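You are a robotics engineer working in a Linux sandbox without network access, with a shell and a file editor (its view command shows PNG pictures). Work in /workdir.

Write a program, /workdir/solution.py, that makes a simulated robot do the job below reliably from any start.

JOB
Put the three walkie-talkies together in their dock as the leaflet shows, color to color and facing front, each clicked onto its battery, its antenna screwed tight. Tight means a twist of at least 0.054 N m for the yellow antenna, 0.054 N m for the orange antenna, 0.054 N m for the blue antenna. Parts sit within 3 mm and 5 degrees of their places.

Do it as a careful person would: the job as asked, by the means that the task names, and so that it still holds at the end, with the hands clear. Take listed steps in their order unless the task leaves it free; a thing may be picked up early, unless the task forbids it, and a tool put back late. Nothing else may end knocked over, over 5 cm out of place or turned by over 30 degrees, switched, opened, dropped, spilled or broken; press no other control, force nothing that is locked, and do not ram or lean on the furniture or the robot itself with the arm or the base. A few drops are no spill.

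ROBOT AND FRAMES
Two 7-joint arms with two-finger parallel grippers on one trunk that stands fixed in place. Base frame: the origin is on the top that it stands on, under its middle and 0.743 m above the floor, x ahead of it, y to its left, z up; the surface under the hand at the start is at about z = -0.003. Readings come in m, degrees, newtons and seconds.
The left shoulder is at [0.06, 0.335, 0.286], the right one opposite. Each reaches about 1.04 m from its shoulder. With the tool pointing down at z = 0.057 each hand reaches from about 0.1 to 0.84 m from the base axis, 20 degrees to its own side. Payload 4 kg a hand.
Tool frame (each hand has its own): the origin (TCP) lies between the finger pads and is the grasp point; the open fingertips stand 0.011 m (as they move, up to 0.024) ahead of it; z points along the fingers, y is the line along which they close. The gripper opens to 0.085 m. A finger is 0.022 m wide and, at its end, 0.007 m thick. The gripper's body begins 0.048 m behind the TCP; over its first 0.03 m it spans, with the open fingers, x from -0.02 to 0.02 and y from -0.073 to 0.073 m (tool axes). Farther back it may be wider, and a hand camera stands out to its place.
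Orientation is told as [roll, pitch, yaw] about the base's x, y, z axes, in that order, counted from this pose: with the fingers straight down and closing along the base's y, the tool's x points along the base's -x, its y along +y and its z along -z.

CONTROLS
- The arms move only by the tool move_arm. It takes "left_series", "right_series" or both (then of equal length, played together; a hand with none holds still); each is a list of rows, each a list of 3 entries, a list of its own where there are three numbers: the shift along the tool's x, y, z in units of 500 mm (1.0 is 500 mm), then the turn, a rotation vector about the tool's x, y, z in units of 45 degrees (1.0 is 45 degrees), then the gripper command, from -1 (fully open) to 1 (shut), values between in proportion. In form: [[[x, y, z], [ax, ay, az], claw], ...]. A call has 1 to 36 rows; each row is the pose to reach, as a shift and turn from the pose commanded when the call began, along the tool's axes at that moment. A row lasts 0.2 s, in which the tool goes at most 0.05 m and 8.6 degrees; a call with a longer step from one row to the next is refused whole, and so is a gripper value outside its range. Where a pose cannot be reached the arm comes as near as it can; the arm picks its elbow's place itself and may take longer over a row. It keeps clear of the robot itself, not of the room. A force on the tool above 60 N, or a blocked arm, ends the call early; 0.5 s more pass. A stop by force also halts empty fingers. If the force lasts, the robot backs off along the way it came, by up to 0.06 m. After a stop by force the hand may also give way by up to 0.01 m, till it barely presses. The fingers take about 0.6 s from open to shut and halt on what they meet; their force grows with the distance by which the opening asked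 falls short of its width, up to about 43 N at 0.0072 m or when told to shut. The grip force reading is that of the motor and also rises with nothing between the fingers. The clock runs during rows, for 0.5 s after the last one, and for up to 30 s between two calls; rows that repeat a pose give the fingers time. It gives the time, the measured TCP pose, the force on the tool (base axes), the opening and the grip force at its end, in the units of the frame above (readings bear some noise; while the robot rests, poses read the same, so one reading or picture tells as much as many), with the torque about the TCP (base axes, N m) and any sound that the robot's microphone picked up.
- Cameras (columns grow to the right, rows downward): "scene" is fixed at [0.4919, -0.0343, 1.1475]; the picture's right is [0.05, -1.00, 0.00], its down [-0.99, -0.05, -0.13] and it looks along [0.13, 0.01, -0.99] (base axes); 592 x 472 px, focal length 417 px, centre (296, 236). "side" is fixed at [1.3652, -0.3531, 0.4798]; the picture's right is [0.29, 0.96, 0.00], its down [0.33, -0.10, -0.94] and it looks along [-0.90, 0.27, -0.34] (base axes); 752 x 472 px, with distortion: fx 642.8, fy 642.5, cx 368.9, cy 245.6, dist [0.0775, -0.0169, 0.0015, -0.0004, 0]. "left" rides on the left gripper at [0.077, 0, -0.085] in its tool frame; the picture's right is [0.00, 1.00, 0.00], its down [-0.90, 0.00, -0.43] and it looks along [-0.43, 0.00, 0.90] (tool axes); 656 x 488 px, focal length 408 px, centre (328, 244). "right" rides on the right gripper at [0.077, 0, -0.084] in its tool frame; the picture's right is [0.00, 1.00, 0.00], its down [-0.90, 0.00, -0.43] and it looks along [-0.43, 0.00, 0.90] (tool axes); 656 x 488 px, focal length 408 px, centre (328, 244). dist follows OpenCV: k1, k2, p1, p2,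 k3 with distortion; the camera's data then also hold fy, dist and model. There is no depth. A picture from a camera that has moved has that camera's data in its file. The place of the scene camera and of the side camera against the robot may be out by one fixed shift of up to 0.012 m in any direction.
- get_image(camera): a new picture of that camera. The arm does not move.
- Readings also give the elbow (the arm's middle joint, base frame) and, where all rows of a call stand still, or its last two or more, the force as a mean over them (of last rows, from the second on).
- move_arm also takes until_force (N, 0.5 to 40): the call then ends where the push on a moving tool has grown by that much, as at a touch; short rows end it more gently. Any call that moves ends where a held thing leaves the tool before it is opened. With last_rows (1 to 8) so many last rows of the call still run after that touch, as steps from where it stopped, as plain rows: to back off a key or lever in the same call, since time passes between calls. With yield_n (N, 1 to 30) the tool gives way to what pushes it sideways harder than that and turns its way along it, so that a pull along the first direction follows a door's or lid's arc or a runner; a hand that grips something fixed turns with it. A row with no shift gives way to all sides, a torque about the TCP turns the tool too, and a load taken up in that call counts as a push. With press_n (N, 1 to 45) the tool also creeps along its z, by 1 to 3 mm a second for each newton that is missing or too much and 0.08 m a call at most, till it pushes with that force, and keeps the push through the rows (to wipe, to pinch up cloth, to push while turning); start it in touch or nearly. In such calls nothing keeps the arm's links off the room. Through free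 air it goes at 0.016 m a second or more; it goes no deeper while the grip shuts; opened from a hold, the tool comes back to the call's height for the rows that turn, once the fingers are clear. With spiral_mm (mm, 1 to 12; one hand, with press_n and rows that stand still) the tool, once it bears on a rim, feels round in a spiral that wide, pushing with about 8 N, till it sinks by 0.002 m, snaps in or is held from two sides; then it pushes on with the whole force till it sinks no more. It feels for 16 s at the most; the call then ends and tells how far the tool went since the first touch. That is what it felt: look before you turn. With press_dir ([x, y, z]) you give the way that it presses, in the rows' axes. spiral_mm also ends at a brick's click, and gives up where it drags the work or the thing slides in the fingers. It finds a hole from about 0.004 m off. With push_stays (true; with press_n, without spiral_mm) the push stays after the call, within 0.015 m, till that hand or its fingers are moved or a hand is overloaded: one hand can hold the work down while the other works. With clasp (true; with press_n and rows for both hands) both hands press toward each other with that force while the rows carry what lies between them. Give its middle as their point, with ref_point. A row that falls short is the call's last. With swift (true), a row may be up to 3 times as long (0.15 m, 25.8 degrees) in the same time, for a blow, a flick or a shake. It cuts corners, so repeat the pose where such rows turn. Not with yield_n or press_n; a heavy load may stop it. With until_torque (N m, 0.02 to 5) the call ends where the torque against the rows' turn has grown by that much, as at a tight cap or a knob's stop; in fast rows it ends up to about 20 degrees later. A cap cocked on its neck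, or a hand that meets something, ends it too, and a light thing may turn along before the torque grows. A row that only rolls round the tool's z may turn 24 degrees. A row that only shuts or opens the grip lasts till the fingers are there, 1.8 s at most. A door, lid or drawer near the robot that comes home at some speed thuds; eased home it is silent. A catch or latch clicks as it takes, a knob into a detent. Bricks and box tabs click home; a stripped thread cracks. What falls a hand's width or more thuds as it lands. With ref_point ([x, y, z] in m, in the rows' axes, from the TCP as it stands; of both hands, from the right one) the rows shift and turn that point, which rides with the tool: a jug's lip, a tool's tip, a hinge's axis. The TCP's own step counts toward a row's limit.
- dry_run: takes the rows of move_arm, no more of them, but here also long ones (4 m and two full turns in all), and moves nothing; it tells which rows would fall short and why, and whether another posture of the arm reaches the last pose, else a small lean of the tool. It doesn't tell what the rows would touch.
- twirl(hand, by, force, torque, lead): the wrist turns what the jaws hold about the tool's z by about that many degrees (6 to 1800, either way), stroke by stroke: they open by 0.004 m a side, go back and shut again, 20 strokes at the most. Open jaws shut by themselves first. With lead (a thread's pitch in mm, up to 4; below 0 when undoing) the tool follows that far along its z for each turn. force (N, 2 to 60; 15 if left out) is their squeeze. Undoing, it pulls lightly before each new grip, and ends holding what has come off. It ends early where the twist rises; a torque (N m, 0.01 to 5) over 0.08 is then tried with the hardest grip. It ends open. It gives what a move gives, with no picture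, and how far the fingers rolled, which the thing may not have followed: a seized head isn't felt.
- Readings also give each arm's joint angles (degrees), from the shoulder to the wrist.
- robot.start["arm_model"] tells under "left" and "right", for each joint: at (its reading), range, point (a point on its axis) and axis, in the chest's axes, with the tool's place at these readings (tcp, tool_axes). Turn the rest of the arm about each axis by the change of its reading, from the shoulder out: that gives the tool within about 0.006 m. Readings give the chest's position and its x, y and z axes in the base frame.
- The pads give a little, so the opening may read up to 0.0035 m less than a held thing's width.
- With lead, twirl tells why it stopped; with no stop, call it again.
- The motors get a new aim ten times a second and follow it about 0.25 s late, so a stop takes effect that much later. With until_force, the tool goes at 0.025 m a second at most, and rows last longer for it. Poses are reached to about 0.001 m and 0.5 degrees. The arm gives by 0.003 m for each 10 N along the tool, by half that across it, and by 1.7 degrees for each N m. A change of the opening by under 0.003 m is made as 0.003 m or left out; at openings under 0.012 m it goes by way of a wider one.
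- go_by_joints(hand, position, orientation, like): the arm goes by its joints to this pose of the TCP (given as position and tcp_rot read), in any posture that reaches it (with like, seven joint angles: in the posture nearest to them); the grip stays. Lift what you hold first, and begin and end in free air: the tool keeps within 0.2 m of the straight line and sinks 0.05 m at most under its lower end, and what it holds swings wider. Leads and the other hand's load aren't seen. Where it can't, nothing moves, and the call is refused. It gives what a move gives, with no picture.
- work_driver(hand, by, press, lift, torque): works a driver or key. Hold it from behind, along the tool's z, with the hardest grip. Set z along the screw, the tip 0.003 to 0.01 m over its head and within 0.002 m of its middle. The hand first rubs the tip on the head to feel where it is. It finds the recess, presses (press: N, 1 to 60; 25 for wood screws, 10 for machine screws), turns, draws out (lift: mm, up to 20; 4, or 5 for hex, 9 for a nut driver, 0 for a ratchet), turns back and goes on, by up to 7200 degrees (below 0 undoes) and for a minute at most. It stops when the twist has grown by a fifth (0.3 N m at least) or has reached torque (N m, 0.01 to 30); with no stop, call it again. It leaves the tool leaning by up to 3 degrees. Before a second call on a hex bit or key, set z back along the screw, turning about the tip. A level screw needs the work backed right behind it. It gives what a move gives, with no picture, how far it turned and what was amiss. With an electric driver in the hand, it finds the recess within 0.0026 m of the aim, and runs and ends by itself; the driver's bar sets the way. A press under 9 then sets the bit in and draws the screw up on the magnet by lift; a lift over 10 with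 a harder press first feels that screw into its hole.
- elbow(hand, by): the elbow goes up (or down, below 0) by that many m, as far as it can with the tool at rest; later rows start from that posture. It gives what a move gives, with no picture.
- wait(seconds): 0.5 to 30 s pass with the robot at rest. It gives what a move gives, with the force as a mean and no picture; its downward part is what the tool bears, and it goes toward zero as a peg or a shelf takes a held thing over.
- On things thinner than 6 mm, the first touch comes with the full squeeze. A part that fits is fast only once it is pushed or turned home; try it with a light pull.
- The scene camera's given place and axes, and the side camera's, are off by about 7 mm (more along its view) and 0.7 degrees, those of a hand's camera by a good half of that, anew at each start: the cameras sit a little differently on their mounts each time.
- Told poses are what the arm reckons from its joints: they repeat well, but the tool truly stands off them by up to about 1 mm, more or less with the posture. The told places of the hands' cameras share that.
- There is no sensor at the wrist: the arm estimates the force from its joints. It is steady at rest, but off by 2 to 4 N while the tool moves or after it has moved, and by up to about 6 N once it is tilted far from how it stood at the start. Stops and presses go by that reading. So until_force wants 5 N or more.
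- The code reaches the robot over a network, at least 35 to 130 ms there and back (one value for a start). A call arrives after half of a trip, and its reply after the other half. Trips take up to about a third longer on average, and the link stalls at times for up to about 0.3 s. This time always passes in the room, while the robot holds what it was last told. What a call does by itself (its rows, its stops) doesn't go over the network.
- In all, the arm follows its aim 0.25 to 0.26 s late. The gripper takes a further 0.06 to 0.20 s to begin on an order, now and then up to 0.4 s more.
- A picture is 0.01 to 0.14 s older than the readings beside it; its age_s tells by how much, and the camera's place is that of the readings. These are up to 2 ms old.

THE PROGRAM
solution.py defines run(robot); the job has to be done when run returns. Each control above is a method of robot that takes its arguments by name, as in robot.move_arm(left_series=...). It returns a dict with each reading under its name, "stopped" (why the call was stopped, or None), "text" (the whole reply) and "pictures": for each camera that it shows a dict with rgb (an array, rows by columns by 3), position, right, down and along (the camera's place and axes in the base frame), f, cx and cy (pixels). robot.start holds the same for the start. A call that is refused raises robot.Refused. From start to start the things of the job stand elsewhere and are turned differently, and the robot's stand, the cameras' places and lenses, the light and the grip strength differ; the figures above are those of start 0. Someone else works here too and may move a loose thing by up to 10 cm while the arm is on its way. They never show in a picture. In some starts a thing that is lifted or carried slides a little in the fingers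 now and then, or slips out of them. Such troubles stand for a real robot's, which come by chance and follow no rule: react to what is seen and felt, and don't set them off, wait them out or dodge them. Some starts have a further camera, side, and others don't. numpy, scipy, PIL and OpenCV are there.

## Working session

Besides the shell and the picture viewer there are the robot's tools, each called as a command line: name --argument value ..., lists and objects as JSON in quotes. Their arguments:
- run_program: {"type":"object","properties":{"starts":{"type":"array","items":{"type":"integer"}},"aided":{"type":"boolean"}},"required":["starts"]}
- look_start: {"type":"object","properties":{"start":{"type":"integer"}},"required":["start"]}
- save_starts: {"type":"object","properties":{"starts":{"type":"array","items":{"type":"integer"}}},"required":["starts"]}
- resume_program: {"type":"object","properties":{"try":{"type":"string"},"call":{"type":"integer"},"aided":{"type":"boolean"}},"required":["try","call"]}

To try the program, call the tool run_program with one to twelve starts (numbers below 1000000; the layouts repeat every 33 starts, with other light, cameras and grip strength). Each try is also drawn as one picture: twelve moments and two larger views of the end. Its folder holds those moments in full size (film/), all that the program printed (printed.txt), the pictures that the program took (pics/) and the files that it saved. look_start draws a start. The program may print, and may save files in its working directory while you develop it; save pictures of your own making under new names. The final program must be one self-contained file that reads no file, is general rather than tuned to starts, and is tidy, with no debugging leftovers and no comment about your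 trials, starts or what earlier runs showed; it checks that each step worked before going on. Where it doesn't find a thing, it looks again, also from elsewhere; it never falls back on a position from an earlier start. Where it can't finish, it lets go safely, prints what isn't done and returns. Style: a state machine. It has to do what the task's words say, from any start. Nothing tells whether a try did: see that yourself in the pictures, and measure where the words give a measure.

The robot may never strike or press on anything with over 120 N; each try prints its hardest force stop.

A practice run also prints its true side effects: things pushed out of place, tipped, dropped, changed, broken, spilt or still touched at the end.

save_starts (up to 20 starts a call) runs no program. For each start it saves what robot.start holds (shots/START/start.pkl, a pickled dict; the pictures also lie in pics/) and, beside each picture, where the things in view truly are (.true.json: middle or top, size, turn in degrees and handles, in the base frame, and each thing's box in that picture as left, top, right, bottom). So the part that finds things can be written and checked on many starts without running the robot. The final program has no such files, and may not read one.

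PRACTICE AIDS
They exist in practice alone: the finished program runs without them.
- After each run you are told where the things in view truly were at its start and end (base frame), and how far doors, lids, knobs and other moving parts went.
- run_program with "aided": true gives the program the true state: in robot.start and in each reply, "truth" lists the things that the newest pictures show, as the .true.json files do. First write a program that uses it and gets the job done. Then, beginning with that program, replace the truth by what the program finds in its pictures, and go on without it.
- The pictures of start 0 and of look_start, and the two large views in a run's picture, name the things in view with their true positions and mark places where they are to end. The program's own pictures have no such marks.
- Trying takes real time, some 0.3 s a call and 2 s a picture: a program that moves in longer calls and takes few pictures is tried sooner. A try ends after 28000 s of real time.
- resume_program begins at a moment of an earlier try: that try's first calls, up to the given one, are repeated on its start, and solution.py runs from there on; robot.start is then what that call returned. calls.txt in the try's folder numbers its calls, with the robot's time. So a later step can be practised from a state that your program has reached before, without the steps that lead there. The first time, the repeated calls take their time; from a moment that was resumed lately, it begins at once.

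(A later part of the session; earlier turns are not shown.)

run_program --starts '[0,1,2,3,4,5,7,8,9,10,11,12]' --aided true

```text
start 0: the program ran to its end; ended at 890 s after 518 calls; force stops 0; side effects: none; picture: runs/016_start0/film.png
truly, at the start (base frame, m): yellow battery middle [0.6, -0.092, 0.034], turned 133.0 degrees; orange battery middle [0.537, -0.149, 0.034], turned 133.0 degrees; blue battery middle [0.673, -0.061, 0.034], turned -50.0 degrees; yellow walkie-talkie middle [0.199, 0.109, 0.017], turned -125.0 degrees; yellow antenna middle [0.716, -0.093, 0.039], turned 133.0 degrees; orange walkie-talkie middle [0.201, 0.208, 0.017], turned 60.0 degrees; orange antenna middle [0.654, -0.15, 0.039], turned 133.0 degrees; blue walkie-talkie middle [0.287, 0.266, 0.047], turned 146.0 degrees; blue antenna middle [0.591, -0.208, 0.039], turned 133.0 degrees; walkie-talkie dock middle [0.402, 0.023, 0.018], turned 136.0 degrees; walkie-talkie leaflet middle [0.471, -0.409, 0.13], turned 128.0 degrees; walkie-talkie tray middle [0.214, 0.213, 0.003], turned 146.0 degrees; battery tray middle [0.623, -0.117, 0.005], turned 133.0 degrees
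truly, at the end (base frame, m): yellow battery middle [0.466, -0.038, 0.044], turned 136.0 degrees; orange battery middle [0.402, 0.023, 0.044], turned 135.0 degrees; blue battery middle [0.339, 0.084, 0.044], turned 135.0 degrees; yellow walkie-talkie middle [0.486, 0.107, 0.013], turned -120.0 degrees; yellow antenna middle [0.716, -0.093, 0.039], turned 133.0 degrees; orange walkie-talkie middle [0.402, 0.023, 0.115], turned 135.0 degrees; orange antenna middle [0.413, 0.012, 0.189], turned -112.0 degrees; blue walkie-talkie middle [0.339, 0.084, 0.115], turned 135.0 degrees; blue antenna middle [0.349, 0.073, 0.189], turned -102.0 degrees
pick: the right arm finds no way aside
pick: the right arm finds no way aside
pick: the right arm finds no way aside
pick: the right arm finds no way aside
pick: the right arm finds no way aside
pick: the right arm finds no way aside
pick: the right arm finds no way aside
pick: the right arm finds no way aside
pick: the right arm finds no way aside
pick: the right arm finds no way aside
pick: the right arm finds no way aside
pick: the right arm finds no way aside
pick: the right arm finds no way aside
pick: the right arm finds no way aside
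The blue antenna holds a twist of 0.16 N m.
The orange antenna holds a twist of 0.14 N m.
Not done: yellow radio, yellow antenna.
sim 890 real 805 cpu 67

start 1: the program ran to its end; ended at 758 s after 455 calls; force stops 0; side effects: none; picture: runs/016_start1/film.png
truly, at the start (base frame, m): yellow battery middle [0.591, -0.18, 0.032], turned 139.0 degrees; orange battery middle [0.531, -0.225, 0.032], turned 86.0 degrees; blue battery middle [0.646, -0.115, 0.032], turned 139.0 degrees; yellow walkie-talkie middle [0.217, 0.136, 0.045], turned 128.0 degrees; yellow antenna middle [0.707, -0.167, 0.037], turned 139.0 degrees; orange walkie-talkie middle [0.247, 0.213, 0.015], turned 139.0 degrees; orange antenna middle [0.652, -0.232, 0.037], turned 139.0 degrees; blue walkie-talkie middle [0.35, 0.241, 0.045], turned 128.0 degrees; blue antenna middle [0.596, -0.297, 0.037], turned 139.0 degrees; walkie-talkie leaflet middle [0.355, -0.5, 0.128], turned 141.0 degrees; walkie-talkie dock middle [0.397, -0.055, 0.016], turned 131.0 degrees; walkie-talkie tray middle [0.265, 0.212, 0.001], turned 128.0 degrees; battery tray middle [0.618, -0.203, 0.003], turned 139.0 degrees
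truly, at the end (base frame, m): yellow battery middle [0.455, -0.121, 0.042], turned 130.0 degrees; orange battery middle [0.397, -0.055, 0.042], turned 130.0 degrees; blue battery middle [0.339, 0.011, 0.042], turned 130.0 degrees; yellow walkie-talkie middle [0.455, -0.121, 0.114], turned 130.0 degrees; yellow antenna middle [0.465, -0.132, 0.187], turned -116.0 degrees; orange walkie-talkie middle [0.397, -0.055, 0.114], turned 130.0 degrees; orange antenna middle [0.407, -0.066, 0.187], turned -113.0 degrees; blue walkie-talkie middle [0.339, 0.011, 0.114], turned 130.0 degrees; blue antenna middle [0.348, -0.001, 0.187], turned -17.0 degrees; walkie-talkie leaflet middle [0.355, -0.5, 0.128], turned 141.0 degrees
The blue antenna holds a twist of 0.18 N m.
The orange antenna holds a twist of 0.14 N m.
The yellow antenna holds a twist of 0.13 N m.
All three walkie-talkies are assembled.
sim 758 real 690 cpu 33

start 2: the program ran to its end; ended at 787 s after 476 calls; force stops 0; side effects: none; picture: runs/016_start2/film.png
truly, at the start (base frame, m): yellow battery middle [0.567, -0.058, 0.034], turned 91.0 degrees; orange battery middle [0.482, -0.059, 0.034], turned 91.0 degrees; blue battery middle [0.665, -0.072, 0.034], turned -150.0 degrees; yellow walkie-talkie middle [0.475, 0.546, 0.017], turned 91.0 degrees; yellow antenna middle [0.654, -0.137, 0.039], turned 91.0 degrees; orange walkie-talkie middle [0.552, 0.56, 0.047], turned 76.0 degrees; orange antenna middle [0.569, -0.138, 0.039], turned 91.0 degrees; blue walkie-talkie middle [0.619, 0.48, 0.047], turned 76.0 degrees; blue antenna middle [0.484, -0.139, 0.039], turned 91.0 degrees; walkie-talkie dock middle [0.492, 0.195, 0.018], turned 89.0 degrees; walkie-talkie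 leaflet middle [0.23, -0.046, 0.13], turned 84.0 degrees; battery tray middle [0.568, -0.093, 0.005], turned 91.0 degrees
truly, at the end (base frame, m): yellow battery middle [0.491, 0.107, 0.044], turned 89.0 degrees; orange battery middle [0.493, 0.195, 0.044], turned 88.0 degrees; blue battery middle [0.494, 0.283, 0.044], turned 88.0 degrees; yellow walkie-talkie middle [0.491, 0.107, 0.116], turned 89.0 degrees; yellow antenna middle [0.491, 0.092, 0.189], turned -105.0 degrees; orange walkie-talkie middle [0.493, 0.195, 0.116], turned 88.0 degrees; orange antenna middle [0.492, 0.18, 0.189], turned 83.0 degrees; blue walkie-talkie middle [0.494, 0.283, 0.116], turned 88.0 degrees; blue antenna middle [0.493, 0.268, 0.189], turned 136.0 degrees
insert: the yellow battery slipped out of the fingers
insert: the blue battery slipped out of the fingers
The blue antenna holds a twist of 0.15 N m.
pick: the yellow antenna is not where it was
pick: the yellow antenna is not where it was
pick: the yellow antenna is not where it was
The yellow antenna holds a twist of 0.19 N m.
The orange antenna holds a twist of 0.25 N m.
All three walkie-talkies are assembled.
sim 787 real 738 cpu 54

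start 3: the program ran to its end; ended at 796 s after 450 calls; force stops 0; side effects: wt radio1 on the floor; picture: runs/016_start3/film.png
truly, at the start (base frame, m): yellow battery middle [0.647, -0.181, 0.031], turned 128.0 degrees; orange battery middle [0.586, -0.23, 0.031], turned 122.0 degrees; blue battery middle [0.706, -0.136, 0.031], turned -146.0 degrees; yellow walkie-talkie middle [0.267, 0.117, 0.014], turned 134.0 degrees; yellow antenna middle [0.773, -0.207, 0.035], turned 122.0 degrees; orange walkie-talkie middle [0.292, 0.215, 0.014], turned 27.0 degrees; orange antenna middle [0.701, -0.252, 0.035], turned 122.0 degrees; blue walkie-talkie middle [0.377, 0.245, 0.044], turned 133.0 degrees; blue antenna middle [0.629, -0.298, 0.035], turned 122.0 degrees; walkie-talkie leaflet middle [0.431, -0.448, 0.126], turned 122.0 degrees; walkie-talkie dock middle [0.445, -0.044, 0.015], turned 133.0 degrees; battery tray middle [0.677, -0.214, 0.002], turned 122.0 degrees; walkie-talkie tray middle [0.294, 0.209, 0.0], turned 133.0 degrees
truly, at the end (base frame, m): yellow battery middle [0.505, -0.108, 0.041], turned 132.0 degrees; orange battery middle [0.445, -0.044, 0.041], turned 133.0 degrees; blue battery middle [0.385, 0.021, 0.041], turned 132.0 degrees; yellow walkie-talkie middle [0.505, -0.108, 0.112], turned 132.0 degrees; yellow antenna middle [0.515, -0.119, 0.186], turned -169.0 degrees; orange walkie-talkie middle [1.004, 0.633, -0.73], turned 6.0 degrees; orange antenna middle [0.701, -0.252, 0.035], turned 122.0 degrees; blue walkie-talkie middle [0.385, 0.021, 0.112], turned 132.0 degrees; blue antenna middle [0.395, 0.01, 0.186], turned -66.0 degrees; walkie-talkie leaflet middle [0.431, -0.448, 0.126], turned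 122.0 degrees
pick: the right hand finds no way to the yellow radio
set_down: the orange radio slipped out of the fingers
The orange radio is nowhere to be seen.
The blue antenna holds a twist of 0.21 N m.
The yellow antenna holds a twist of 0.11 N m.
Not done: orange radio, orange antenna.
sim 796 real 703 cpu 34

start 4: the program ran to its end; ended at 608 s after 392 calls; force stops 0; side effects: none; picture: runs/016_start4/film.png
truly, at the start (base frame, m): yellow battery middle [0.627, -0.223, 0.03], turned 133.0 degrees; orange battery middle [0.565, -0.281, 0.03], turned 133.0 degrees; blue battery middle [0.674, -0.158, 0.03], turned 123.0 degrees; yellow walkie-talkie middle [0.211, 0.136, 0.043], turned 132.0 degrees; yellow antenna middle [0.744, -0.223, 0.034], turned 133.0 degrees; orange walkie-talkie middle [0.234, 0.237, 0.043], turned 132.0 degrees; orange antenna middle [0.682, -0.281, 0.034], turned 133.0 degrees; blue walkie-talkie middle [0.337, 0.25, 0.043], turned 132.0 degrees; blue antenna middle [0.62, -0.339, 0.034], turned 133.0 degrees; walkie-talkie leaflet middle [0.438, -0.473, 0.125], turned 123.0 degrees; walkie-talkie dock middle [0.405, -0.076, 0.014], turned 132.0 degrees; walkie-talkie tray middle [0.254, 0.215, -0.001], turned 132.0 degrees
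truly, at the end (base frame, m): yellow battery middle [0.464, -0.141, 0.04], turned 132.0 degrees; orange battery middle [0.405, -0.076, 0.04], turned 131.0 degrees; blue battery middle [0.346, -0.01, 0.04], turned 131.0 degrees; yellow walkie-talkie middle [0.464, -0.141, 0.111], turned 132.0 degrees; yellow antenna middle [0.744, -0.223, 0.034], turned 133.0 degrees; orange walkie-talkie middle [0.405, -0.076, 0.111], turned 130.0 degrees; orange antenna middle [0.415, -0.087, 0.184], turned -131.0 degrees; blue walkie-talkie middle [0.346, -0.01, 0.111], turned 131.0 degrees; blue antenna middle [0.356, -0.022, 0.184], turned -127.0 degrees; walkie-talkie leaflet middle [0.438, -0.473, 0.125], turned 123.0 degrees
The blue antenna holds a twist of 0.14 N m.
The orange antenna holds a twist of 0.23 N m.
pick: the right hand finds no way to the yellow antenna
pick: the right hand finds no way to the yellow antenna
pick: the right hand finds no way to the yellow antenna
pick: the right hand finds no way to the yellow antenna
pick: the right hand finds no way to the yellow antenna
pick: the right hand finds no way to the yellow antenna
pick: the right hand finds no way to the yellow antenna
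pick: the right hand finds no way to the yellow antenna
pick: the right hand finds no way to the yellow antenna
pick: the right hand finds no way to the yellow antenna
Not done: yellow antenna.
sim 608 real 550 cpu 44

start 5: the program ran to its end; ended at 666 s after 401 calls; force stops 0; side effects: none; picture: runs/016_start5/film.png
truly, at the start (base frame, m): yellow battery middle [0.645, -0.157, 0.035], turned -51.0 degrees; orange battery middle [0.56, -0.211, 0.035], turned 134.0 degrees; blue battery middle [0.682, -0.093, 0.035], turned 134.0 degrees; yellow walkie-talkie middle [0.194, 0.104, 0.048], turned 140.0 degrees; yellow antenna middle [0.738, -0.15, 0.039], turned 134.0 degrees; orange walkie-talkie middle [0.202, 0.207, 0.048], turned 140.0 degrees; orange antenna middle [0.677, -0.21, 0.039], turned 134.0 degrees; blue walkie-talkie middle [0.302, 0.235, 0.048], turned 140.0 degrees; blue antenna middle [0.616, -0.269, 0.039], turned 134.0 degrees; walkie-talkie leaflet middle [0.393, -0.458, 0.13], turned 131.0 degrees; walkie-talkie dock middle [0.407, -0.066, 0.019], turned 141.0 degrees; walkie-talkie tray middle [0.225, 0.188, 0.004], turned 140.0 degrees
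truly, at the end (base frame, m): yellow battery middle [0.475, -0.122, 0.045], turned 139.0 degrees; orange battery middle [0.407, -0.066, 0.045], turned 139.0 degrees; blue battery middle [0.339, -0.011, 0.045], turned 140.0 degrees; yellow walkie-talkie middle [0.475, -0.122, 0.116], turned 139.0 degrees; yellow antenna middle [0.486, -0.132, 0.19], turned -155.0 degrees; orange walkie-talkie middle [0.407, -0.066, 0.116], turned 139.0 degrees; orange antenna middle [0.418, -0.076, 0.19], turned -123.0 degrees; blue walkie-talkie middle [0.339, -0.011, 0.116], turned 140.0 degrees; blue antenna middle [0.35, -0.02, 0.19], turned -105.0 degrees; walkie-talkie leaflet middle [0.393, -0.458, 0.13], turned 131.0 degrees
pick: the orange radio slipped out of the fingers
The blue antenna holds a twist of 0.17 N m.
The orange antenna holds a twist of 0.16 N m.
The yellow antenna holds a twist of 0.16 N m.
All three walkie-talkies are assembled.
sim 666 real 607 cpu 29

start 7: the program ran to its end; ended at 660 s after 399 calls; force stops 0; side effects: none; picture: runs/016_start7/film.png
truly, at the start (base frame, m): yellow battery middle [0.551, -0.088, 0.028], turned -92.0 degrees; orange battery middle [0.473, -0.079, 0.028], turned 91.0 degrees; blue battery middle [0.625, -0.072, 0.028], turned -146.0 degrees; yellow walkie-talkie middle [0.448, 0.449, 0.041], turned 94.0 degrees; yellow antenna middle [0.644, -0.157, 0.033], turned 91.0 degrees; orange walkie-talkie middle [0.528, 0.516, 0.041], turned 94.0 degrees; orange antenna middle [0.559, -0.158, 0.033], turned 91.0 degrees; blue walkie-talkie middle [0.618, 0.463, 0.041], turned 94.0 degrees; blue antenna middle [0.474, -0.159, 0.033], turned 91.0 degrees; walkie-talkie dock middle [0.478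, 0.206, 0.012], turned 93.0 degrees; walkie-talkie leaflet middle [0.26, -0.019, 0.124], turned 101.0 degrees; battery tray middle [0.559, -0.113, -0.001], turned 91.0 degrees
truly, at the end (base frame, m): yellow battery middle [0.483, 0.118, 0.038], turned 92.0 degrees; orange battery middle [0.478, 0.206, 0.038], turned 92.0 degrees; blue battery middle [0.473, 0.294, 0.038], turned 92.0 degrees; yellow walkie-talkie middle [0.483, 0.118, 0.11], turned 92.0 degrees; yellow antenna middle [0.484, 0.103, 0.183], turned 125.0 degrees; orange walkie-talkie middle [0.478, 0.206, 0.11], turned 92.0 degrees; orange antenna middle [0.479, 0.191, 0.183], turned 86.0 degrees; blue walkie-talkie middle [0.473, 0.294, 0.11], turned 92.0 degrees; blue antenna middle [0.474, 0.279, 0.183], turned 158.0 degrees
The blue antenna holds a twist of 0.22 N m.
The yellow antenna holds a twist of 0.20 N m.
The orange antenna holds a twist of 0.24 N m.
All three walkie-talkies are assembled.
sim 660 real 609 cpu 30

start 8: the program ran to its end; ended at 1675 s after 885 calls; force stops 0; side effects: none; picture: runs/016_start8/film.png
truly, at the start (base frame, m): yellow battery middle [0.522, -0.052, 0.034], turned 145.0 degrees; orange battery middle [0.452, -0.057, 0.034], turned 85.0 degrees; blue battery middle [0.621, -0.074, 0.034], turned 85.0 degrees; yellow walkie-talkie middle [0.474, 0.431, 0.047], turned 82.0 degrees; yellow antenna middle [0.614, -0.153, 0.038], turned 85.0 degrees; orange walkie-talkie middle [0.566, 0.478, 0.047], turned 82.0 degrees; orange antenna middle [0.529, -0.145, 0.038], turned 85.0 degrees; blue walkie-talkie middle [0.642, 0.407, 0.047], turned 82.0 degrees; blue antenna middle [0.444, -0.137, 0.038], turned 85.0 degrees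; walkie-talkie dock middle [0.475, 0.153, 0.018], turned 86.0 degrees; battery tray middle [0.533, -0.1, 0.005], turned 85.0 degrees; walkie-talkie leaflet middle [0.215, -0.027, 0.129], turned 69.0 degrees; walkie-talkie tray middle [0.562, 0.449, 0.003], turned 82.0 degrees
truly, at the end (base frame, m): yellow battery middle [0.469, 0.066, 0.044], turned 85.0 degrees; orange battery middle [0.476, 0.153, 0.044], turned 86.0 degrees; blue battery middle [0.481, 0.241, 0.044], turned 85.0 degrees; yellow walkie-talkie middle [0.469, 0.066, 0.115], turned 85.0 degrees; yellow antenna middle [0.468, 0.051, 0.189], turned -162.0 degrees; orange walkie-talkie middle [0.476, 0.153, 0.115], turned 86.0 degrees; orange antenna middle [0.529, -0.145, 0.038], turned 84.0 degrees; blue walkie-talkie middle [0.481, 0.241, 0.115], turned 85.0 degrees; blue antenna middle [0.48, 0.226, 0.189], turned 140.0 degrees
screw: the blue antenna does not get tight
screw: the blue antenna does not get tight
screw: the blue antenna does not get tight
pick: the left hand finds no way to the orange antenna
pick: the left hand finds no way to the orange antenna
pick: the left hand finds no way to the orange antenna
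pick: the left hand finds no way to the orange antenna
pick: the left hand finds no way to the orange antenna
pick: the left hand finds no way to the orange antenna
pick: the left hand finds no way to the orange antenna
pick: the left hand finds no way to the orange antenna
pick: the left hand finds no way to the orange antenna
pick: the left hand finds no way to the orange antenna
screw: the yellow antenna does not get tight
screw: the yellow antenna does not get tight
screw: the yellow antenna does not get tight
Not done: yellow antenna, orange antenna, blue antenna.
sim 1675 real 1604 cpu 70

start 9: the program ran to its end; ended at 762 s after 462 calls; force stops 0; side effects: none; picture: runs/016_start9/film.png
truly, at the start (base frame, m): yellow battery middle [0.548, -0.165, 0.031], turned -20.0 degrees; orange battery middle [0.484, -0.242, 0.031], turned 135.0 degrees; blue battery middle [0.604, -0.122, 0.031], turned 135.0 degrees; yellow walkie-talkie middle [0.151, 0.103, 0.044], turned 136.0 degrees; yellow antenna middle [0.661, -0.178, 0.035], turned 135.0 degrees; orange walkie-talkie middle [0.189, 0.189, 0.014], turned -61.0 degrees; orange antenna middle [0.601, -0.238, 0.035], turned 135.0 degrees; blue walkie-talkie middle [0.275, 0.21, 0.014], turned -55.0 degrees; blue antenna middle [0.541, -0.298, 0.035], turned 135.0 degrees; walkie-talkie dock middle [0.328, -0.054, 0.015], turned 134.0 degrees; walkie-talkie leaflet middle [0.394, -0.465, 0.126], turned 131.0 degrees; walkie-talkie tray middle [0.188, 0.185, 0.0], turned 136.0 degrees; battery tray middle [0.569, -0.207, 0.002], turned 135.0 degrees
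truly, at the end (base frame, m): yellow battery middle [0.389, -0.117, 0.041], turned 133.0 degrees; orange battery middle [0.328, -0.054, 0.041], turned 133.0 degrees; blue battery middle [0.266, 0.009, 0.041], turned 133.0 degrees; yellow walkie-talkie middle [0.389, -0.117, 0.112], turned 133.0 degrees; yellow antenna middle [0.4, -0.128, 0.186], turned -65.0 degrees; orange walkie-talkie middle [0.328, -0.054, 0.112], turned 133.0 degrees; orange antenna middle [0.338, -0.065, 0.186], turned -119.0 degrees; blue walkie-talkie middle [0.266, 0.009, 0.112], turned 133.0 degrees; blue antenna middle [0.277, -0.002, 0.186], turned -103.0 degrees; walkie-talkie leaflet middle [0.394, -0.465, 0.126], turned 131.0 degrees
The yellow antenna holds a twist of 0.14 N m.
The blue antenna holds a twist of 0.19 N m.
The orange antenna holds a twist of 0.21 N m.
All three walkie-talkies are assembled.
sim 762 real 680 cpu 38

start 10: the program ran to its end; ended at 15 s after 21 calls; force stops 0; side effects: none; picture: runs/016_start10/film.png
truly, at the start (base frame, m): yellow battery middle [0.533, -0.215, 0.03], turned 77.0 degrees; orange battery middle [0.464, -0.201, 0.03], turned 95.0 degrees; blue battery middle [0.621, -0.193, 0.03], turned -21.0 degrees; yellow walkie-talkie middle [0.42, 0.326, 0.043], turned 104.0 degrees; yellow antenna middle [0.64, -0.267, 0.035], turned 95.0 degrees; orange walkie-talkie middle [0.489, 0.405, 0.043], turned 104.0 degrees; orange antenna middle [0.555, -0.274, 0.035], turned 95.0 degrees; blue walkie-talkie middle [0.585, 0.367, 0.043], turned 104.0 degrees; blue antenna middle [0.47, -0.281, 0.035], turned 95.0 degrees; walkie-talkie leaflet middle [0.266, -0.286, 0.126], turned 89.0 degrees; walkie-talkie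 dock middle [0.472, 0.05, 0.014], turned 95.0 degrees; battery tray middle [0.551, -0.229, 0.001], turned 95.0 degrees; walkie-talkie tray middle [0.496, 0.375, -0.001], turned 104.0 degrees
truly, at the end (base frame, m): yellow battery middle [0.533, -0.215, 0.03], turned 77.0 degrees; orange battery middle [0.464, -0.201, 0.03], turned 95.0 degrees; blue battery middle [0.621, -0.193, 0.03], turned -21.0 degrees; yellow walkie-talkie middle [0.42, 0.326, 0.043], turned 104.0 degrees; yellow antenna middle [0.64, -0.267, 0.035], turned 95.0 degrees; orange walkie-talkie middle [0.489, 0.405, 0.043], turned 104.0 degrees; orange antenna middle [0.555, -0.274, 0.035], turned 95.0 degrees; blue walkie-talkie middle [0.585, 0.367, 0.043], turned 104.0 degrees; blue antenna middle [0.47, -0.281, 0.035], turned 95.0 degrees; walkie-talkie leaflet middle [0.266, -0.286, 0.126], turned 89.0 degrees; battery tray middle [0.551, -0.229, 0.001], turned 95.0 degrees
clear_view: the right arm finds no way aside
find_dock: the right arm finds no way aside
find_dock: the right arm finds no way aside
find_dock: the right arm finds no way aside
find_dock: the right arm finds no way aside
find_dock: the right arm finds no way aside
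find_dock: the right arm finds no way aside
find_dock: the right arm finds no way aside
find_dock: the right arm finds no way aside
find_dock: the right arm finds no way aside
withdraw: the right arm finds no way aside
Not done: yellow battery, orange battery, blue battery, yellow radio, orange radio, blue radio, yellow antenna, orange antenna, blue antenna.
sim 8 real 32 cpu 7

start 11: the program ran to its end; ended at 16 s after 21 calls; force stops 0; side effects: none; picture: runs/016_start11/film.png
truly, at the start (base frame, m): yellow battery middle [0.515, -0.104, 0.033], turned -85.0 degrees; orange battery middle [0.43, -0.104, 0.033], turned 37.0 degrees; blue battery middle [0.606, -0.086, 0.033], turned 89.0 degrees; yellow walkie-talkie middle [0.488, 0.388, 0.046], turned 106.0 degrees; yellow antenna middle [0.605, -0.166, 0.038], turned 89.0 degrees; orange walkie-talkie middle [0.553, 0.469, 0.046], turned 106.0 degrees; orange antenna middle [0.52, -0.164, 0.038], turned 89.0 degrees; blue walkie-talkie middle [0.633, 0.431, 0.016], turned -53.0 degrees; blue antenna middle [0.435, -0.162, 0.038], turned 89.0 degrees; walkie-talkie dock middle [0.501, 0.146, 0.017], turned 84.0 degrees; battery tray middle [0.521, -0.119, 0.004], turned 89.0 degrees; walkie-talkie leaflet middle [0.246, -0.055, 0.129], turned 87.0 degrees
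truly, at the end (base frame, m): yellow battery middle [0.515, -0.104, 0.033], turned -85.0 degrees; orange battery middle [0.43, -0.104, 0.033], turned 37.0 degrees; blue battery middle [0.606, -0.086, 0.033], turned 89.0 degrees; yellow walkie-talkie middle [0.488, 0.388, 0.046], turned 106.0 degrees; yellow antenna middle [0.605, -0.166, 0.038], turned 89.0 degrees; orange walkie-talkie middle [0.553, 0.469, 0.046], turned 106.0 degrees; orange antenna middle [0.52, -0.164, 0.038], turned 89.0 degrees; blue walkie-talkie middle [0.633, 0.431, 0.016], turned -53.0 degrees; blue antenna middle [0.435, -0.162, 0.038], turned 89.0 degrees; battery tray middle [0.521, -0.119, 0.004], turned 89.0 degrees; walkie-talkie leaflet middle [0.246, -0.055, 0.129], turned 87.0 degrees
clear_view: the right arm finds no way aside
find_dock: the right arm finds no way aside
find_dock: the right arm finds no way aside
find_dock: the right arm finds no way aside
find_dock: the right arm finds no way aside
find_dock: the right arm finds no way aside
find_dock: the right arm finds no way aside
find_dock: the right arm finds no way aside
find_dock: the right arm finds no way aside
find_dock: the right arm finds no way aside
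withdraw: the right arm finds no way aside
Not done: yellow battery, orange battery, blue battery, yellow radio, orange radio, blue radio, yellow antenna, orange antenna, blue antenna.
sim 7 real 31 cpu 7

start 12: the program ran to its end; ended at 701 s after 412 calls; force stops 0; side effects: none; picture: runs/016_start12/film.png
truly, at the start (base frame, m): yellow battery middle [0.525, -0.117, 0.027], turned 80.0 degrees; orange battery middle [0.445, -0.09, 0.027], turned 41.0 degrees; blue battery middle [0.609, -0.132, 0.027], turned 80.0 degrees; yellow walkie-talkie middle [0.451, 0.408, 0.04], turned 93.0 degrees; yellow antenna middle [0.596, -0.211, 0.032], turned 80.0 degrees; orange walkie-talkie middle [0.524, 0.452, 0.01], turned -162.0 degrees; orange antenna middle [0.512, -0.196, 0.032], turned 80.0 degrees; blue walkie-talkie middle [0.621, 0.418, 0.04], turned 93.0 degrees; blue antenna middle [0.428, -0.182, 0.032], turned 80.0 degrees; walkie-talkie dock middle [0.469, 0.167, 0.011], turned 88.0 degrees; battery tray middle [0.52, -0.152, -0.002], turned 80.0 degrees; walkie-talkie leaflet middle [0.251, -0.097, 0.123], turned 86.0 degrees
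truly, at the end (base frame, m): yellow battery middle [0.465, 0.08, 0.037], turned 86.0 degrees; orange battery middle [0.469, 0.167, 0.037], turned 87.0 degrees; blue battery middle [0.473, 0.255, 0.037], turned 87.0 degrees; yellow walkie-talkie middle [0.465, 0.08, 0.108], turned 86.0 degrees; yellow antenna middle [0.465, 0.065, 0.182], turned 103.0 degrees; orange walkie-talkie middle [0.469, 0.167, 0.108], turned 87.0 degrees; orange antenna middle [0.468, 0.152, 0.182], turned -169.0 degrees; blue walkie-talkie middle [0.473, 0.255, 0.108], turned 86.0 degrees; blue antenna middle [0.472, 0.24, 0.182], turned 136.0 degrees
The blue antenna holds a twist of 0.12 N m.
The yellow antenna holds a twist of 0.18 N m.
The orange antenna holds a twist of 0.22 N m.
All three walkie-talkies are assembled.
sim 701 real 645 cpu 33
```

```bash
cd /workdir; c(){ sed 's/row [0-9, ]*(/(/; s/hand would fall short//; s/(1 is at the shoulder)//; s/another posture of the arm reaches the last pose/alt/' | cut -c1-190; }
echo S10; head -16 runs/016_start10/dbg.txt | c; echo S11; head -12 runs/016_start11/dbg.txt | c; echo S0; grep -m1 -B22 'no way aside' runs/016_start0/dbg.txt | c
```

```text
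S10
0 == CLEAR_VIEW
5    . 2 move_ l 23 [249.6 663.7 385.6] j [-56  10   5  81  -1  89  87] F [-1.7, -3.1, 2.6] Mz 0.05 op 0.0853 0.0  
8    . 3 elbow r 0 [ 426.4 -336.7  274.3] j [-28  13 -33 101   8  69 173] F [1.4, 1.3, 0.2] Mz 0.03 op 0.0853 0.1  
8  NO TRAVEL right [ 245.5 -662.4  385.7] [558.7 -60.    0.   88.9  86. ] 0.0s
8  NO TRAVEL right [ 346.6 -577.6  385.7] [558.7 -40.    0.   88.9  85.9] 0.0s
8  NO TRAVEL right [ 121.5 -707.5  385.7] [558.7 -80.   -0.   88.9  86. ] 0.0s
8 PRINT clear_view: the right arm finds no way aside
8 == RECOVER
8 == FIND_DOCK
8  spot_dock 4 0.73 [475.  75.]
8  spot_dock 5 0.62 [-380.  540.]
8  NO TRAVEL right [372.8  74.4 405. ] [ 671.4   52.1    0.   101.6 -127.9] 0.0s
8  NO TRAVEL right [475.6 -27.2 405. ] [673.8  36.1   0.  102.  126.1] 0.0s
8  NO TRAVEL right [306.2  32.8 378.3] [ 535.6   58.1   -3.8   70.7 -106.1] 0.0s
8  NO TRAVEL right [331.1  77.6 391.4] [580.9  58.4  -3.8  74.8 -76.1] 0.0s
8  NO TRAVEL right [401.5 106.2 410.3] [640.2  53.1  -2.3  82.1 -36.9] 0.0s
S11
0 == CLEAR_VIEW
6    . 2 move_ l 24 [251.  663.8 386.1] j [-41  10  24  82  -4  89  91] F [1.3, 0.1, -0.9] Mz -0.12 op 0.0852 0.0  
7    . 3 elbow r 0 [ 446.9 -309.6  274.1] j [-16  14 -24  98   6  69 171] F [-0.3, -1.0, -0.6] Mz 0.05 op 0.0852 0.0  
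7  NO TRAVEL right [ 246.7 -663.3  385.9] [558.7 -60.    0.   88.9 -85.9] 0.0s
7  NO TRAVEL right [ 347.8 -578.5  385.9] [558.7 -40.    0.   88.9 -85.9] 0.0s
7  NO TRAVEL right [ 122.7 -708.4  385.9] [558.7 -80.   -0.   88.9 -85.9] 0.0s
7 PRINT clear_view: the right arm finds no way aside
7 == RECOVER
7 == FIND_DOCK
7  spot_dock 4 0.88 [510. 140.]
7  spot_dock 5 0.71 [535. 160.]
7  NO TRAVEL right [343.9  95.8 379.5] [ 588.5   58.1   -3.2   73.6 -106.4] 0.0s
S0
214    . 154 move_ r 1 [190.1 114.6  96.1] j [ 47  43 -42  99  36  52  40] F [1.7, 0.5, -2.0] Mz -0.07 op 0.0635 0.1  
217    . 155 move_ r 13 [189.8 114.5  30.8] j [ 50  49 -37 102  41  43  36] F [-0.6, 0.1, 0.2] Mz 0.02 op 0.0635 0.1  
219    . 156 move_ r 1 [189.9 114.4  31.3] j [ 50  49 -37 102  41  44  36] F [-0.5, 1.3, -0.1] Mz -0.08 op 0.054 43.0  
220    . 157 move_ r 4 [190.6 114.3  55. ] j [ 49  47 -39 101  39  47  38] F [1.5, -0.1, -3.1] Mz -0.34 op 0.054 42.3  
220 == SET_DOWN radio yellow
228    . 159 move_ r 31 [497.1 117.8  51.9] j [ 36  59 -22  62  22  63   2] F [0.9, 0.0, -1.7] Mz -0.21 op 0.054 42.5  
228  pic 160 0.1s dock False sh 0.02 g 0.92 err[ 0.  -0.3 -0.7] yaw -0 tilt 0/0
228   held g 0.96 moved [ 0.1 -3.5 -0.5 -2.5 -0.1 -0. ] err[-0.   0.9 -0.5] yaw 0 tilt 87/87 prior err[0.2 1.3 1. ] yaw 0 tilt 90/87
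229    . 161 move_ r 1 [498.4 119.   51.3] j [ 37  61 -22  57  21  68   2] F [0.0, -0.2, -1.6] Mz -0.23 op 0.054 41.8  
231    . 162 move_ r 6 [497.8 118.7  28.8] j [ 37  63 -21  57  22  66   2] F [0.5, -0.3, -1.6] Mz -0.06 op 0.054 42.8 STOP stopped in (right hand): the force on the tool changed by as muc 
231  proud 1.0
232    . 163 move_ r 1 [497.9 118.8  28.9] j [ 38  63 -21  57  22  66   2] F [0.2, -0.4, 0.1] Mz -0.18 op 0.0653 0.1  
233    . 164 move_ r 5 [498.4 122.3  99.1] j [ 38  58 -22  54  20  74   4] F [-0.2, -0.1, -2.0] Mz -0.12 op 0.0653 0.1  
233  pic 165 0.1s dock True sh 0.40 g 0.87 err[-0.8 -0.4 -0.7] yaw -0 tilt 0/0
233   exp yellow radio g 0.96 m 520 err[-0.1  0.4 -0.5] yaw -0 tilt 90/90
233 == CHOOSE radio yellow
233  plan 0.7s yellow radio ('4.84', 'left', (270, -30), False)
233  plan 0.7s orange radio ('7.45', 'right', (90, 90), (array([544.5,   4.5,  12.3]), 0))
233 == PICK radio yellow
233  NO TRAVEL right [ 246.5 -663.1  385.8] [558.7 -60.    0.   88.9 -14.4] 0.1s
233  NO TRAVEL right [ 347.6 -578.3  385.8] [558.7 -40.   -0.   88.9 -14.4] 0.0s
233  NO TRAVEL right [ 122.5 -708.2  385.8] [558.7 -80.   -0.   88.9 -14.4] 0.1s
233 PRINT pick: the right arm finds no way aside
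```

```bash
cd /workdir && cat > dev/c <<'EOF'
#!/bin/bash
sed 's/row [0-9, ]*(/(/; s/hand would fall short//; s/(1 is at the shoulder)//; s/another posture of the arm reaches the last pose/alt/; s/  */ /g' | cut -c1-${1:-180}
EOF
chmod +x dev/c; echo S4; grep -m2 -B8 'no way to' runs/016_start4/dbg.txt | dev/c; echo S8;  grep -m2 -B8 'no way to' runs/016_start8/dbg.txt | dev/c; echo S3; grep -m1 -B8 'no way to' runs/016_start3/dbg.txt | dev/c;  grep -m1 -B14 'slipped' runs/016_start3/dbg.txt | dev/c
```

```text
S4
568 . 366 move_ r 6 [414.7 -86.7 269.9] j [-123 -22 -143 90 -14 73 70] F [1.4, -1.0, -0.9] Mz -0.18 op 0.0244 0.1 
568 pic 367 0.0s dock True sh 0.44 g 0.90 err[-0.2 1.2 -0.3] yaw -0 tilt 0/0
568 is_seated antenna orange True sh 1.01 g 0.92 err[-0.2 1. 0.7] yaw 0 tilt 0/0
568 == CHOOSE antenna orange
568 plan 1.6s yellow antenna ('0.92', 'right', (180, 0), False)
568 == PICK antenna yellow
571 . 368 elbow r 0 [414.7 -86.6 269.3] j [-134 -20 -160 91 -7 71 64] F [2.7, 0.0, -0.9] Mz -0.1 op 0.0244 0.0 
571 NO TRAVEL right [ 744.4 -223.1 107.3] [707.8 8.5 -0. 82.4 10.6] 0.0s
571 PRINT pick: the right hand finds no way to the yellow antenna
571 == RECOVER antenna yellow
571 == CHOOSE antenna yellow
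571 plan 1.6s yellow antenna ('0.92', 'right', (270, 0), False)
571 == PICK antenna yellow
574 . 369 elbow r 0 [414.8 -86.6 269.2] j [-134 -20 -160 91 -7 71 64] F [2.6, 0.2, -0.9] Mz -0.1 op 0.0244 0.1 
574 NO TRAVEL right [ 744.4 -223.1 107.3] [707.8 8.5 -0. 82.4 -79.4] 0.0s
574 PRINT pick: the right hand finds no way to the yellow antenna
S8
945 PRINT screw: the blue antenna does not get tight
945 == RECOVER antenna blue
947 . 537 move_ l 5 [479.2 226.1 262.8] j [ 27 19 18 92 -6 70 -47] F [-1.9, 0.4, -0.9] Mz 0.12 op 0.0244 0.1 
947 == CHOOSE antenna blue
947 plan 1.5s yellow antenna ('0.69', 'right', (180, 0), False)
947 plan 1.5s orange antenna ('0.35', 'left', (180, 0), False)
947 == PICK antenna orange
947 NO TRAVEL left [ 529.5 -145.2 112.3] [685.9 -45.7 0. 76.9 -35.6] 0.0s
947 PRINT pick: the left hand finds no way to the orange antenna
947 == RECOVER antenna orange
947 == CHOOSE antenna orange
947 plan 1.5s yellow antenna ('0.69', 'right', (180, 0), False)
947 plan 1.5s orange antenna ('0.35', 'left', (90, 0), False)
947 == PICK antenna orange
947 NO TRAVEL left [ 529.5 -145.2 112.3] [685.9 -45.7 0. 76.9 54.4] 0.0s
947 PRINT pick: the left hand finds no way to the orange antenna
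S3
196 . 140 move_ r 6 [386.6 19.6 239.1] j [ 28 29 -30 85 15 70 72] F [0.6, -1.1, 0.8] Mz -0.02 op 0.0133 0.1 
196 pic 141 0.0s dock True sh 0.42 g 0.92 err[0.1 0.1 0.2] yaw -1 tilt 0/0
196 is_seated radio blue True sh 1.02 g 0.94 err[-0.3 0. 0.2] yaw -1 tilt 0/0
196 == CHOOSE radio blue
196 plan 0.7s yellow radio ('5.17', 'right', (90, 60), (array([520. , 55. , -5.8]), 1))
196 plan 0.7s orange radio ('7.37', 'right', (90, 90), (array([494.5, 24.5, 10.2]), 0))
196 == PICK radio yellow
196 NO TRAVEL right [308.2 156. 92.2] [699.5 59. 8.2 104.1 16. ] 0.0s
196 PRINT pick: the right hand finds no way to the yellow radio
274 == CHOOSE radio yellow
274 plan 0.7s orange radio ('7.87', 'right', (90, 90), (array([494.5, 29.5, 10.2]), 0))
274 == PICK radio orange
281 . 191 move_ l 29 [253. 664.1 385.8] j [-22 12 49 82 -9 90 13] F [2.0, -3.8, 0.5] Mz -0.14 op 0.0133 0.0 
289 . 193 move_ r 36 [388.3 134.8 387.6] j [ 57 39 6 35 -4 106 -108] F [1.4, -1.7, 1.8] Mz 0.18 op 0.0635 0.1 
293 . 194 move_ r 15 [295. 207.4 98.6] j [ 70 48 7 72 -6 60 -126] F [0.2, -0.3, 1.6] Mz -0.01 op 0.0635 0.0 
293 pic 195 0.0s dock False sh 0.00 g 0.00 err[1.1 0.9 0.2] yaw -0 tilt 0/0
293 exp orange radio g 0.96 m 448 err[0.9 0.3 0.3] yaw -0 tilt 90/90
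294 . 196 move_ r 1 [296.9 206.2 94.8] j [ 70 49 7 72 -6 60 -126] F [0.3, -0.1, 2.0] Mz 0.14 op 0.0635 0.1 
297 . 197 move_ r 14 [297.6 206.6 29.3] j [ 69 54 7 74 -7 52 -125] F [0.2, -0.5, 1.5] Mz 0.12 op 0.0635 0.0 
299 . 198 move_ r 1 [297.5 206. 29.3] j [ 69 54 7 75 -7 52 -125] F [0.3, -1.0, 2.6] Mz 0.19 op 0.0539 45.5 
300 . 199 move_ r 3 [297. 206.5 53. ] j [ 70 52 7 74 -7 55 -125] F [1.0, 0.2, -1.3] Mz -0.02 op 0.0539 45.6 
300 == SET_DOWN radio orange
305 . 201 move_ r 33 [469. 122.9 193. ] j [ 42 47 -14 57 10 77 -26] F [-0.2, 0.1, 2.0] Mz 0.02 op 0.0 31.7 STOP stopped in (right hand): the held thing left the tool; the comm HEAR
305 PRINT set_down: the orange radio slipped out of the fingers
```

```bash
cd /workdir && grep ' 201 move' runs/016_start3/dbg.txt | cut -c100-400; grep -A30 'slipped' runs/016_start3/dbg.txt | dev/c 150 | head -24; ls runs/016_start3/film; for s in 2 5; do echo S$s; grep -B2 -A12 slipped runs/016_start$s/dbg.txt | grep -v ' plan ' | sed 's/F \[.*op /op /' | dev/c 200; done
```

```text
.02 op 0.0 31.7 STOP stopped in row 22 (right hand): the held thing left the tool; the comm HEARD thud
305 PRINT set_down: the orange radio slipped out of the fingers
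305 == RECOVER radio orange
305 == CHOOSE radio orange
305 == SEARCH radio orange
308 . 203 move_ r 15 [475.6 80.1 249.1] j [ 48 40 6 58 -4 82 -102] F [0.7, -0.1, 1.0] Mz 0.05 op 0.0849 0.0 HEARD thud, thud
308 pic 204 0.5s dock True sh 0.23 g 0.92 err[-0.6 0.8 0.2] yaw -0 tilt 0/0
313 . 206 move_ r 15 [491.1 136.6 248.6] j [ 43 50 -11 40 8 90 -21] F [1.7, -0.7, 1.4] Mz 0.05 op 0.0849 0.1 
313 pic 207 0.0s dock True sh 0.64 g 0.82 err[-1. 1.2 0.2] yaw -1 tilt 0/0
317 . 209 move_ r 17 [428.8 184.9 251.4] j [ 56 50 6 40 -4 91 -112] F [-0.2, -0.7, 1.8] Mz 0.1 op 0.0849 0.0 
317 pic 210 1.6s dock False sh 0.04 g 0.77 err[-1. 1.2 0.2] yaw -1 tilt 0/0
321 . 212 move_ r 9 [577.8 21.5 252.2] j [ 36 48 6 44 -4 88 -92] F [0.5, 0.8, 1.5] Mz 0.05 op 0.0849 0.2 
321 pic 213 0.5s dock True sh 0.50 g 0.91 err[-0.3 1.8 0.2] yaw -1 tilt 0/0
326 . 215 move_ r 21 [295.8 106.3 251.4] j [ 50 29 -18 80 9 72 -39] F [1.9, -0.6, 1.7] Mz 0.16 op 0.0849 0.0 
326 pic 216 0.0s dock True sh 0.28 g 0.90 err[-0.4 -0.8 0.2] yaw -1 tilt 0/0
331 . 218 move_ r 19 [388.4 -41. 251. ] j [ 15 25 -39 91 17 70 63] F [1.4, 0.6, 1.6] Mz 0.07 op 0.0849 0.1 
331 pic 219 0.0s dock True sh 0.58 g 0.95 err[0.4 0.4 0.2] yaw -1 tilt 0/0
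337 . 221 move_ r 26 [ 255.7 -664.2 387.3] j [-57 10 3 81 0 89 78] F [1.9, -0.4, 2.2] Mz 0.15 op 0.0849 0.0 
339 . 223 move_ l 9 [293.8 403.6 250.9] j [ 7 -6 23 123 3 63 -16] F [2.2, -3.2, 1.1] Mz -0.12 op 0.0849 0.1 
339 pic 224 1.1s dock False sh 0.00 g 0.00 err[0.4 0.4 0.2] yaw -1 tilt 0/0
346 . 226 move_ l 23 [639.2 -34.6 235.2] j [ 43 45 27 56 -23 68 -140] F [1.0, -1.3, 1.8] Mz 0.01 op 0.0849 0.0 
346 pic 227 0.0s dock False sh 0.05 g 0.56 err[0.4 0.4 0.2] yaw -1 tilt 0/0
352 . 229 move_ l 27 [112.2 204.8 250.9] j [ 64 -22 -1 134 -1 68 24] F [2.6, -2.1, 0.7] Mz -0.02 op 0.0849 0.0 
352 pic 230 0.5s dock False sh 0.00 g 0.00 err[0.4 0.4 0.2] yaw -1 tilt 0/0
358 . 232 move_ l 26 [253.5 663.1 386.8] j [-10 15 66 83 -13 91 36] F [0.5, -2.2, 1.2] Mz -0.03 op 0.0849 0.1 
00_0s.png
01_35s.png
02_66s.png
03_103s.png
04_146s.png
05_184s.png
06_254s.png
07_321s.png
08_446s.png
09_616s.png
10_686s.png
11_796s.png
S2
122 == INSERT battery yellow
123 . 89 move_ l 13 [558.5 -26.8 187.7] j [32 48 -8 56 6 76 51] op 0.0 21.0 STOP stopped in (left hand): the held thing left the tool; the comman 
123 PRINT insert: the yellow battery slipped out of the fingers
123 == RECOVER battery yellow
123 == CHOOSE battery yellow
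123 == SEARCH battery yellow
127 . 91 move_ l 15 [516.7 -28.1 252.1] j [ 25 43 -29 58 20 83 130] op 0.0848 0.0 
127 pic 92 1.2s dock True sh 0.50 g 0.93 err[2.6 1.6 0.2] yaw -0 tilt 0/0
127 NEW yellow battery g 0.84 m 234 err[ 0.7 0.6 -0.2] yaw -0 tilt 0/0
127 == CHOOSE battery yellow
127 == PICK battery yellow
137 . 94 move_ l 36 [561.7 -51.7 140.6] j [ 47 53 25 56 -21 75 -90] op 0.0412 0.1 
139 . 95 move_ l 5 [567.2 -53.6 128.4] j [ 49 55 30 56 -26 75 -115] op 0.0412 0.1 
--
166 == INSERT battery blue
168 . 119 move_ l 29 [662.3 -66.5 182.9] j [ 41 55 32 47 -37 72 -135] op 0.0 14.0 STOP stopped in (left hand): the held thing left the tool; the comman 
168 PRINT insert: the blue battery slipped out of the fingers
168 == RECOVER battery blue
168 == CHOOSE battery blue
168 == SEARCH battery blue
171 . 121 move_ l 15 [652.6 -17.2 248.6] j [ 38 45 19 54 -16 69 -52] op 0.0852 0.1 
171 pic 122 0.4s dock False sh 0.10 g 0.82 err[1.4 0.3 0.2] yaw -0 tilt 0/0
171 NEW blue battery g 0.86 m 79 err[ 1. 0.8 -0.1] yaw -0 tilt 0/0
171 == CHOOSE battery blue
171 == PICK battery blue
178 . 124 move_ l 27 [640.8 -84.8 125.8] j [ 40 64 -7 36 21 77 103] op 0.0408 0.1 
178 pic 125 0.1s dock False sh 0.00 g 0.00 err[1.4 0.3 0.2] yaw -0 tilt 0/0
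178 exp blue battery g 0.83 m 79 err[ 1.8 1.1 -0.4] yaw -1 tilt 0/0
S5
249 . 177 move_ r 1 [202.6 208.2 85.3] j [ 79 46 7 80 -6 54 -110] op 0.0321 39.0 
250 . 178 move_ r 4 [202.9 208.7 109.5] j [ 79 44 7 79 -6 58 -111] op 0.0 21.7 STOP stopped in (right hand): the held thing left the tool; the comma 
250 PRINT pick: the orange radio slipped out of the fingers
250 == RECOVER radio orange
250 == CHOOSE radio orange
250 == SEARCH radio orange
255 . 180 move_ r 20 [230.9 237.2 252.7] j [ 69 42 -11 54 8 84 -32] op 0.0853 0.0 
255 pic 181 0.4s dock True sh 0.22 g 0.77 err[ 0.6 -2.2 -0.3] yaw -0 tilt 0/0
255 NEW orange radio g 0.86 m 97 err[ 0.4 0.8 -0.3] yaw 1 tilt 0/0
255 == CHOOSE radio orange
255 == PICK radio orange
258 . 183 move_ r 5 [200.7 209.7 151. ] j [ 69 42 -12 76 9 63 -31] op 0.0632 0.0 
258 pic 184 0.0s dock False sh 0.06 g 0.66 err[ 0.6 -2.2 -0.3] yaw -0 tilt 0/0
258 exp orange radio g 0.88 m 183 err[0.7 0.9 0.1] yaw -1 tilt 0/0
```

```bash
cd /workdir && grep 'stroke\|SCREW' runs/016_start8/dbg.txt | dev/c | head -42 | cut -d' ' -f3- | paste - - ; for s in 0 1 2 3 4 5 7 9 12; do echo -n "S$s: "; grep -h 'stroke' runs/016_start$s/dbg.txt | awk '{printf "%s ", $5} END {print ""}' | sed 's/0\././g'; done
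```

```text
SCREW antenna blue	140 twist -0.03 (0.191, 0.0, 0) (0.115, 86.0, 0)
140 twist -0.03 (0.191, -140.0, 0) (0.115, 86.0, 0)	140 twist -0.01 (0.191, 79.0, 0) (0.115, 86.0, 0)
140 twist -0.01 (0.19, -62.0, 0) (0.115, 85.0, 0)	140 twist 0.00 (0.19, 158.0, 0) (0.115, 85.0, 0)
140 twist 0.04 (0.189, 18.0, 0) (0.115, 86.0, 0)	140 twist -0.02 (0.189, -122.0, 0) (0.115, 86.0, 0)
140 twist 0.09 (0.189, 140.0, 0) (0.115, 85.0, 0)	16 twist 0.08 (0.189, 140.0, 0) (0.115, 86.0, 0)
16 twist 0.06 (0.189, 140.0, 0) (0.115, 86.0, 0)	16 twist 0.06 (0.189, 140.0, 0) (0.115, 85.0, 0)
140 twist 0.09 (0.189, 140.0, 0) (0.115, 85.0, 0)	140 twist 0.13 (0.189, 140.0, 0) (0.115, 85.0, 0)
140 twist 0.11 (0.189, 140.0, 0) (0.115, 86.0, 0)	16 twist -0.01 (0.189, 140.0, 0) (0.115, 86.0, 0)
16 twist 0.05 (0.189, 140.0, 0) (0.115, 85.0, 0)	16 twist 0.10 (0.189, 140.0, 0) (0.115, 85.0, 0)
140 twist 0.10 (0.189, 140.0, 0) (0.115, 85.0, 0)	140 twist 0.17 (0.189, 140.0, 0) (0.115, 85.0, 0)
140 twist 0.16 (0.189, 140.0, 0) (0.115, 85.0, 0)	140 twist 0.09 (0.189, 140.0, 0) (0.115, 86.0, 0)
140 twist 0.11 (0.189, 140.0, 0) (0.115, 85.0, 0)	140 twist 0.11 (0.189, 140.0, 0) (0.115, 85.0, 0)
16 twist 0.06 (0.189, 140.0, 0) (0.115, 85.0, 0)	16 twist 0.07 (0.189, 140.0, 0) (0.115, 85.0, 0)
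16 twist 0.11 (0.189, 140.0, 0) (0.115, 85.0, 0)	SCREW antenna blue
140 twist 0.14 (0.189, 140.0, 0) (0.115, 85.0, 0)	140 twist 0.10 (0.189, 140.0, 0) (0.115, 85.0, 0)
140 twist 0.10 (0.189, 140.0, 0) (0.115, 86.0, 0)	140 twist 0.13 (0.189, 140.0, 0) (0.115, 85.0, 0)
140 twist 0.11 (0.189, 140.0, 0) (0.115, 85.0, 0)	140 twist 0.12 (0.189, 140.0, 0) (0.115, 85.0, 0)
140 twist 0.09 (0.189, 140.0, 0) (0.115, 86.0, 0)	140 twist 0.10 (0.189, 140.0, 0) (0.115, 85.0, 0)
16 twist 0.08 (0.189, 140.0, 0) (0.115, 85.0, 0)	16 twist 0.07 (0.189, 140.0, 0) (0.115, 85.0, 0)
16 twist 0.02 (0.189, 140.0, 0) (0.115, 85.0, 0)	140 twist 0.15 (0.189, 140.0, 0) (0.115, 85.0, 0)
140 twist 0.14 (0.189, 140.0, 0) (0.115, 85.0, 0)	140 twist 0.17 (0.189, 140.0, 0) (0.115, 85.0, 0)
S0: -.01 .07 .00 .03 -.02 -.01 .00 .10 .18 .11 .19 .01 .11 .00 .12 -.03 -.01 -.12 .26 .05 -.05 .32 .27 .17 .24 .07 .19 .16 
S1: .06 .01 -.02 -.01 -.05 -.07 .06 .18 .17 .17 .20 .01 .01 -.01 -.01 -.02 .01 -.01 .08 .15 .06 .11 .04 .11 .10 .09 .17 .16 .04 -.12 .00 -.01 .01 .02 -.01 .13 .11 .12 .15 
S2: -.07 .01 .00 -.04 .02 .01 .00 .10 .20 .17 .09 .01 .01 .05 .02 .00 .03 -.02 .08 .13 .10 .04 .08 .15 .11 .23 .18 .15 -.02 .01 .00 .00 .06 -.01 .06 .17 .29 .27 .20 
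S3: -.02 .16 .13 .07 .03 .00 -.01 .19 .10 -.11 .13 .16 .22 .14 .20 -.04 .15 .03 -.02 .15 .17 .30 .14 .21 .20 .23 -.01 .10 .01 -.11 -.12 .27 .06 .15 .18 .06 .10 
S4: -.01 -.06 -.01 .01 .04 -.02 .01 .19 .15 .11 .15 .08 -.02 -.01 .00 .05 .00 -.05 .19 .26 .23 .19 
S5: .02 .01 .17 -.01 .02 -.01 .03 .09 .17 .35 -.02 -.01 .13 .01 .14 .01 -.02 .06 .14 .18 .13 .16 .00 -.01 -.02 .15 -.01 .00 -.01 .17 .22 .13 .13 
S7: -.03 -.01 .00 .06 .00 .01 .01 .26 .18 .26 .22 -.01 -.01 -.01 .00 -.02 .03 -.01 .26 .20 .38 .02 -.07 .00 -.09 .01 -.04 .02 -.01 .24 .22 .24 .27 
S9: .03 .02 .04 .00 .02 -.02 -.01 .06 .19 .19 .05 .07 .02 -.01 -.07 .00 .00 -.04 .21 .16 .27 .14 .04 .02 .00 -.03 .09 .08 -.08 .23 .15 .23 .25 
S12: -.01 -.01 -.01 -.01 -.02 .02 .06 .03 .11 .15 .11 .02 -.01 -.02 -.13 .05 .10 .00 .13 .19 .15 .20 .03 .06 -.04 .00 -.01 .03 -.04 .16 .31 .23 .13 
```

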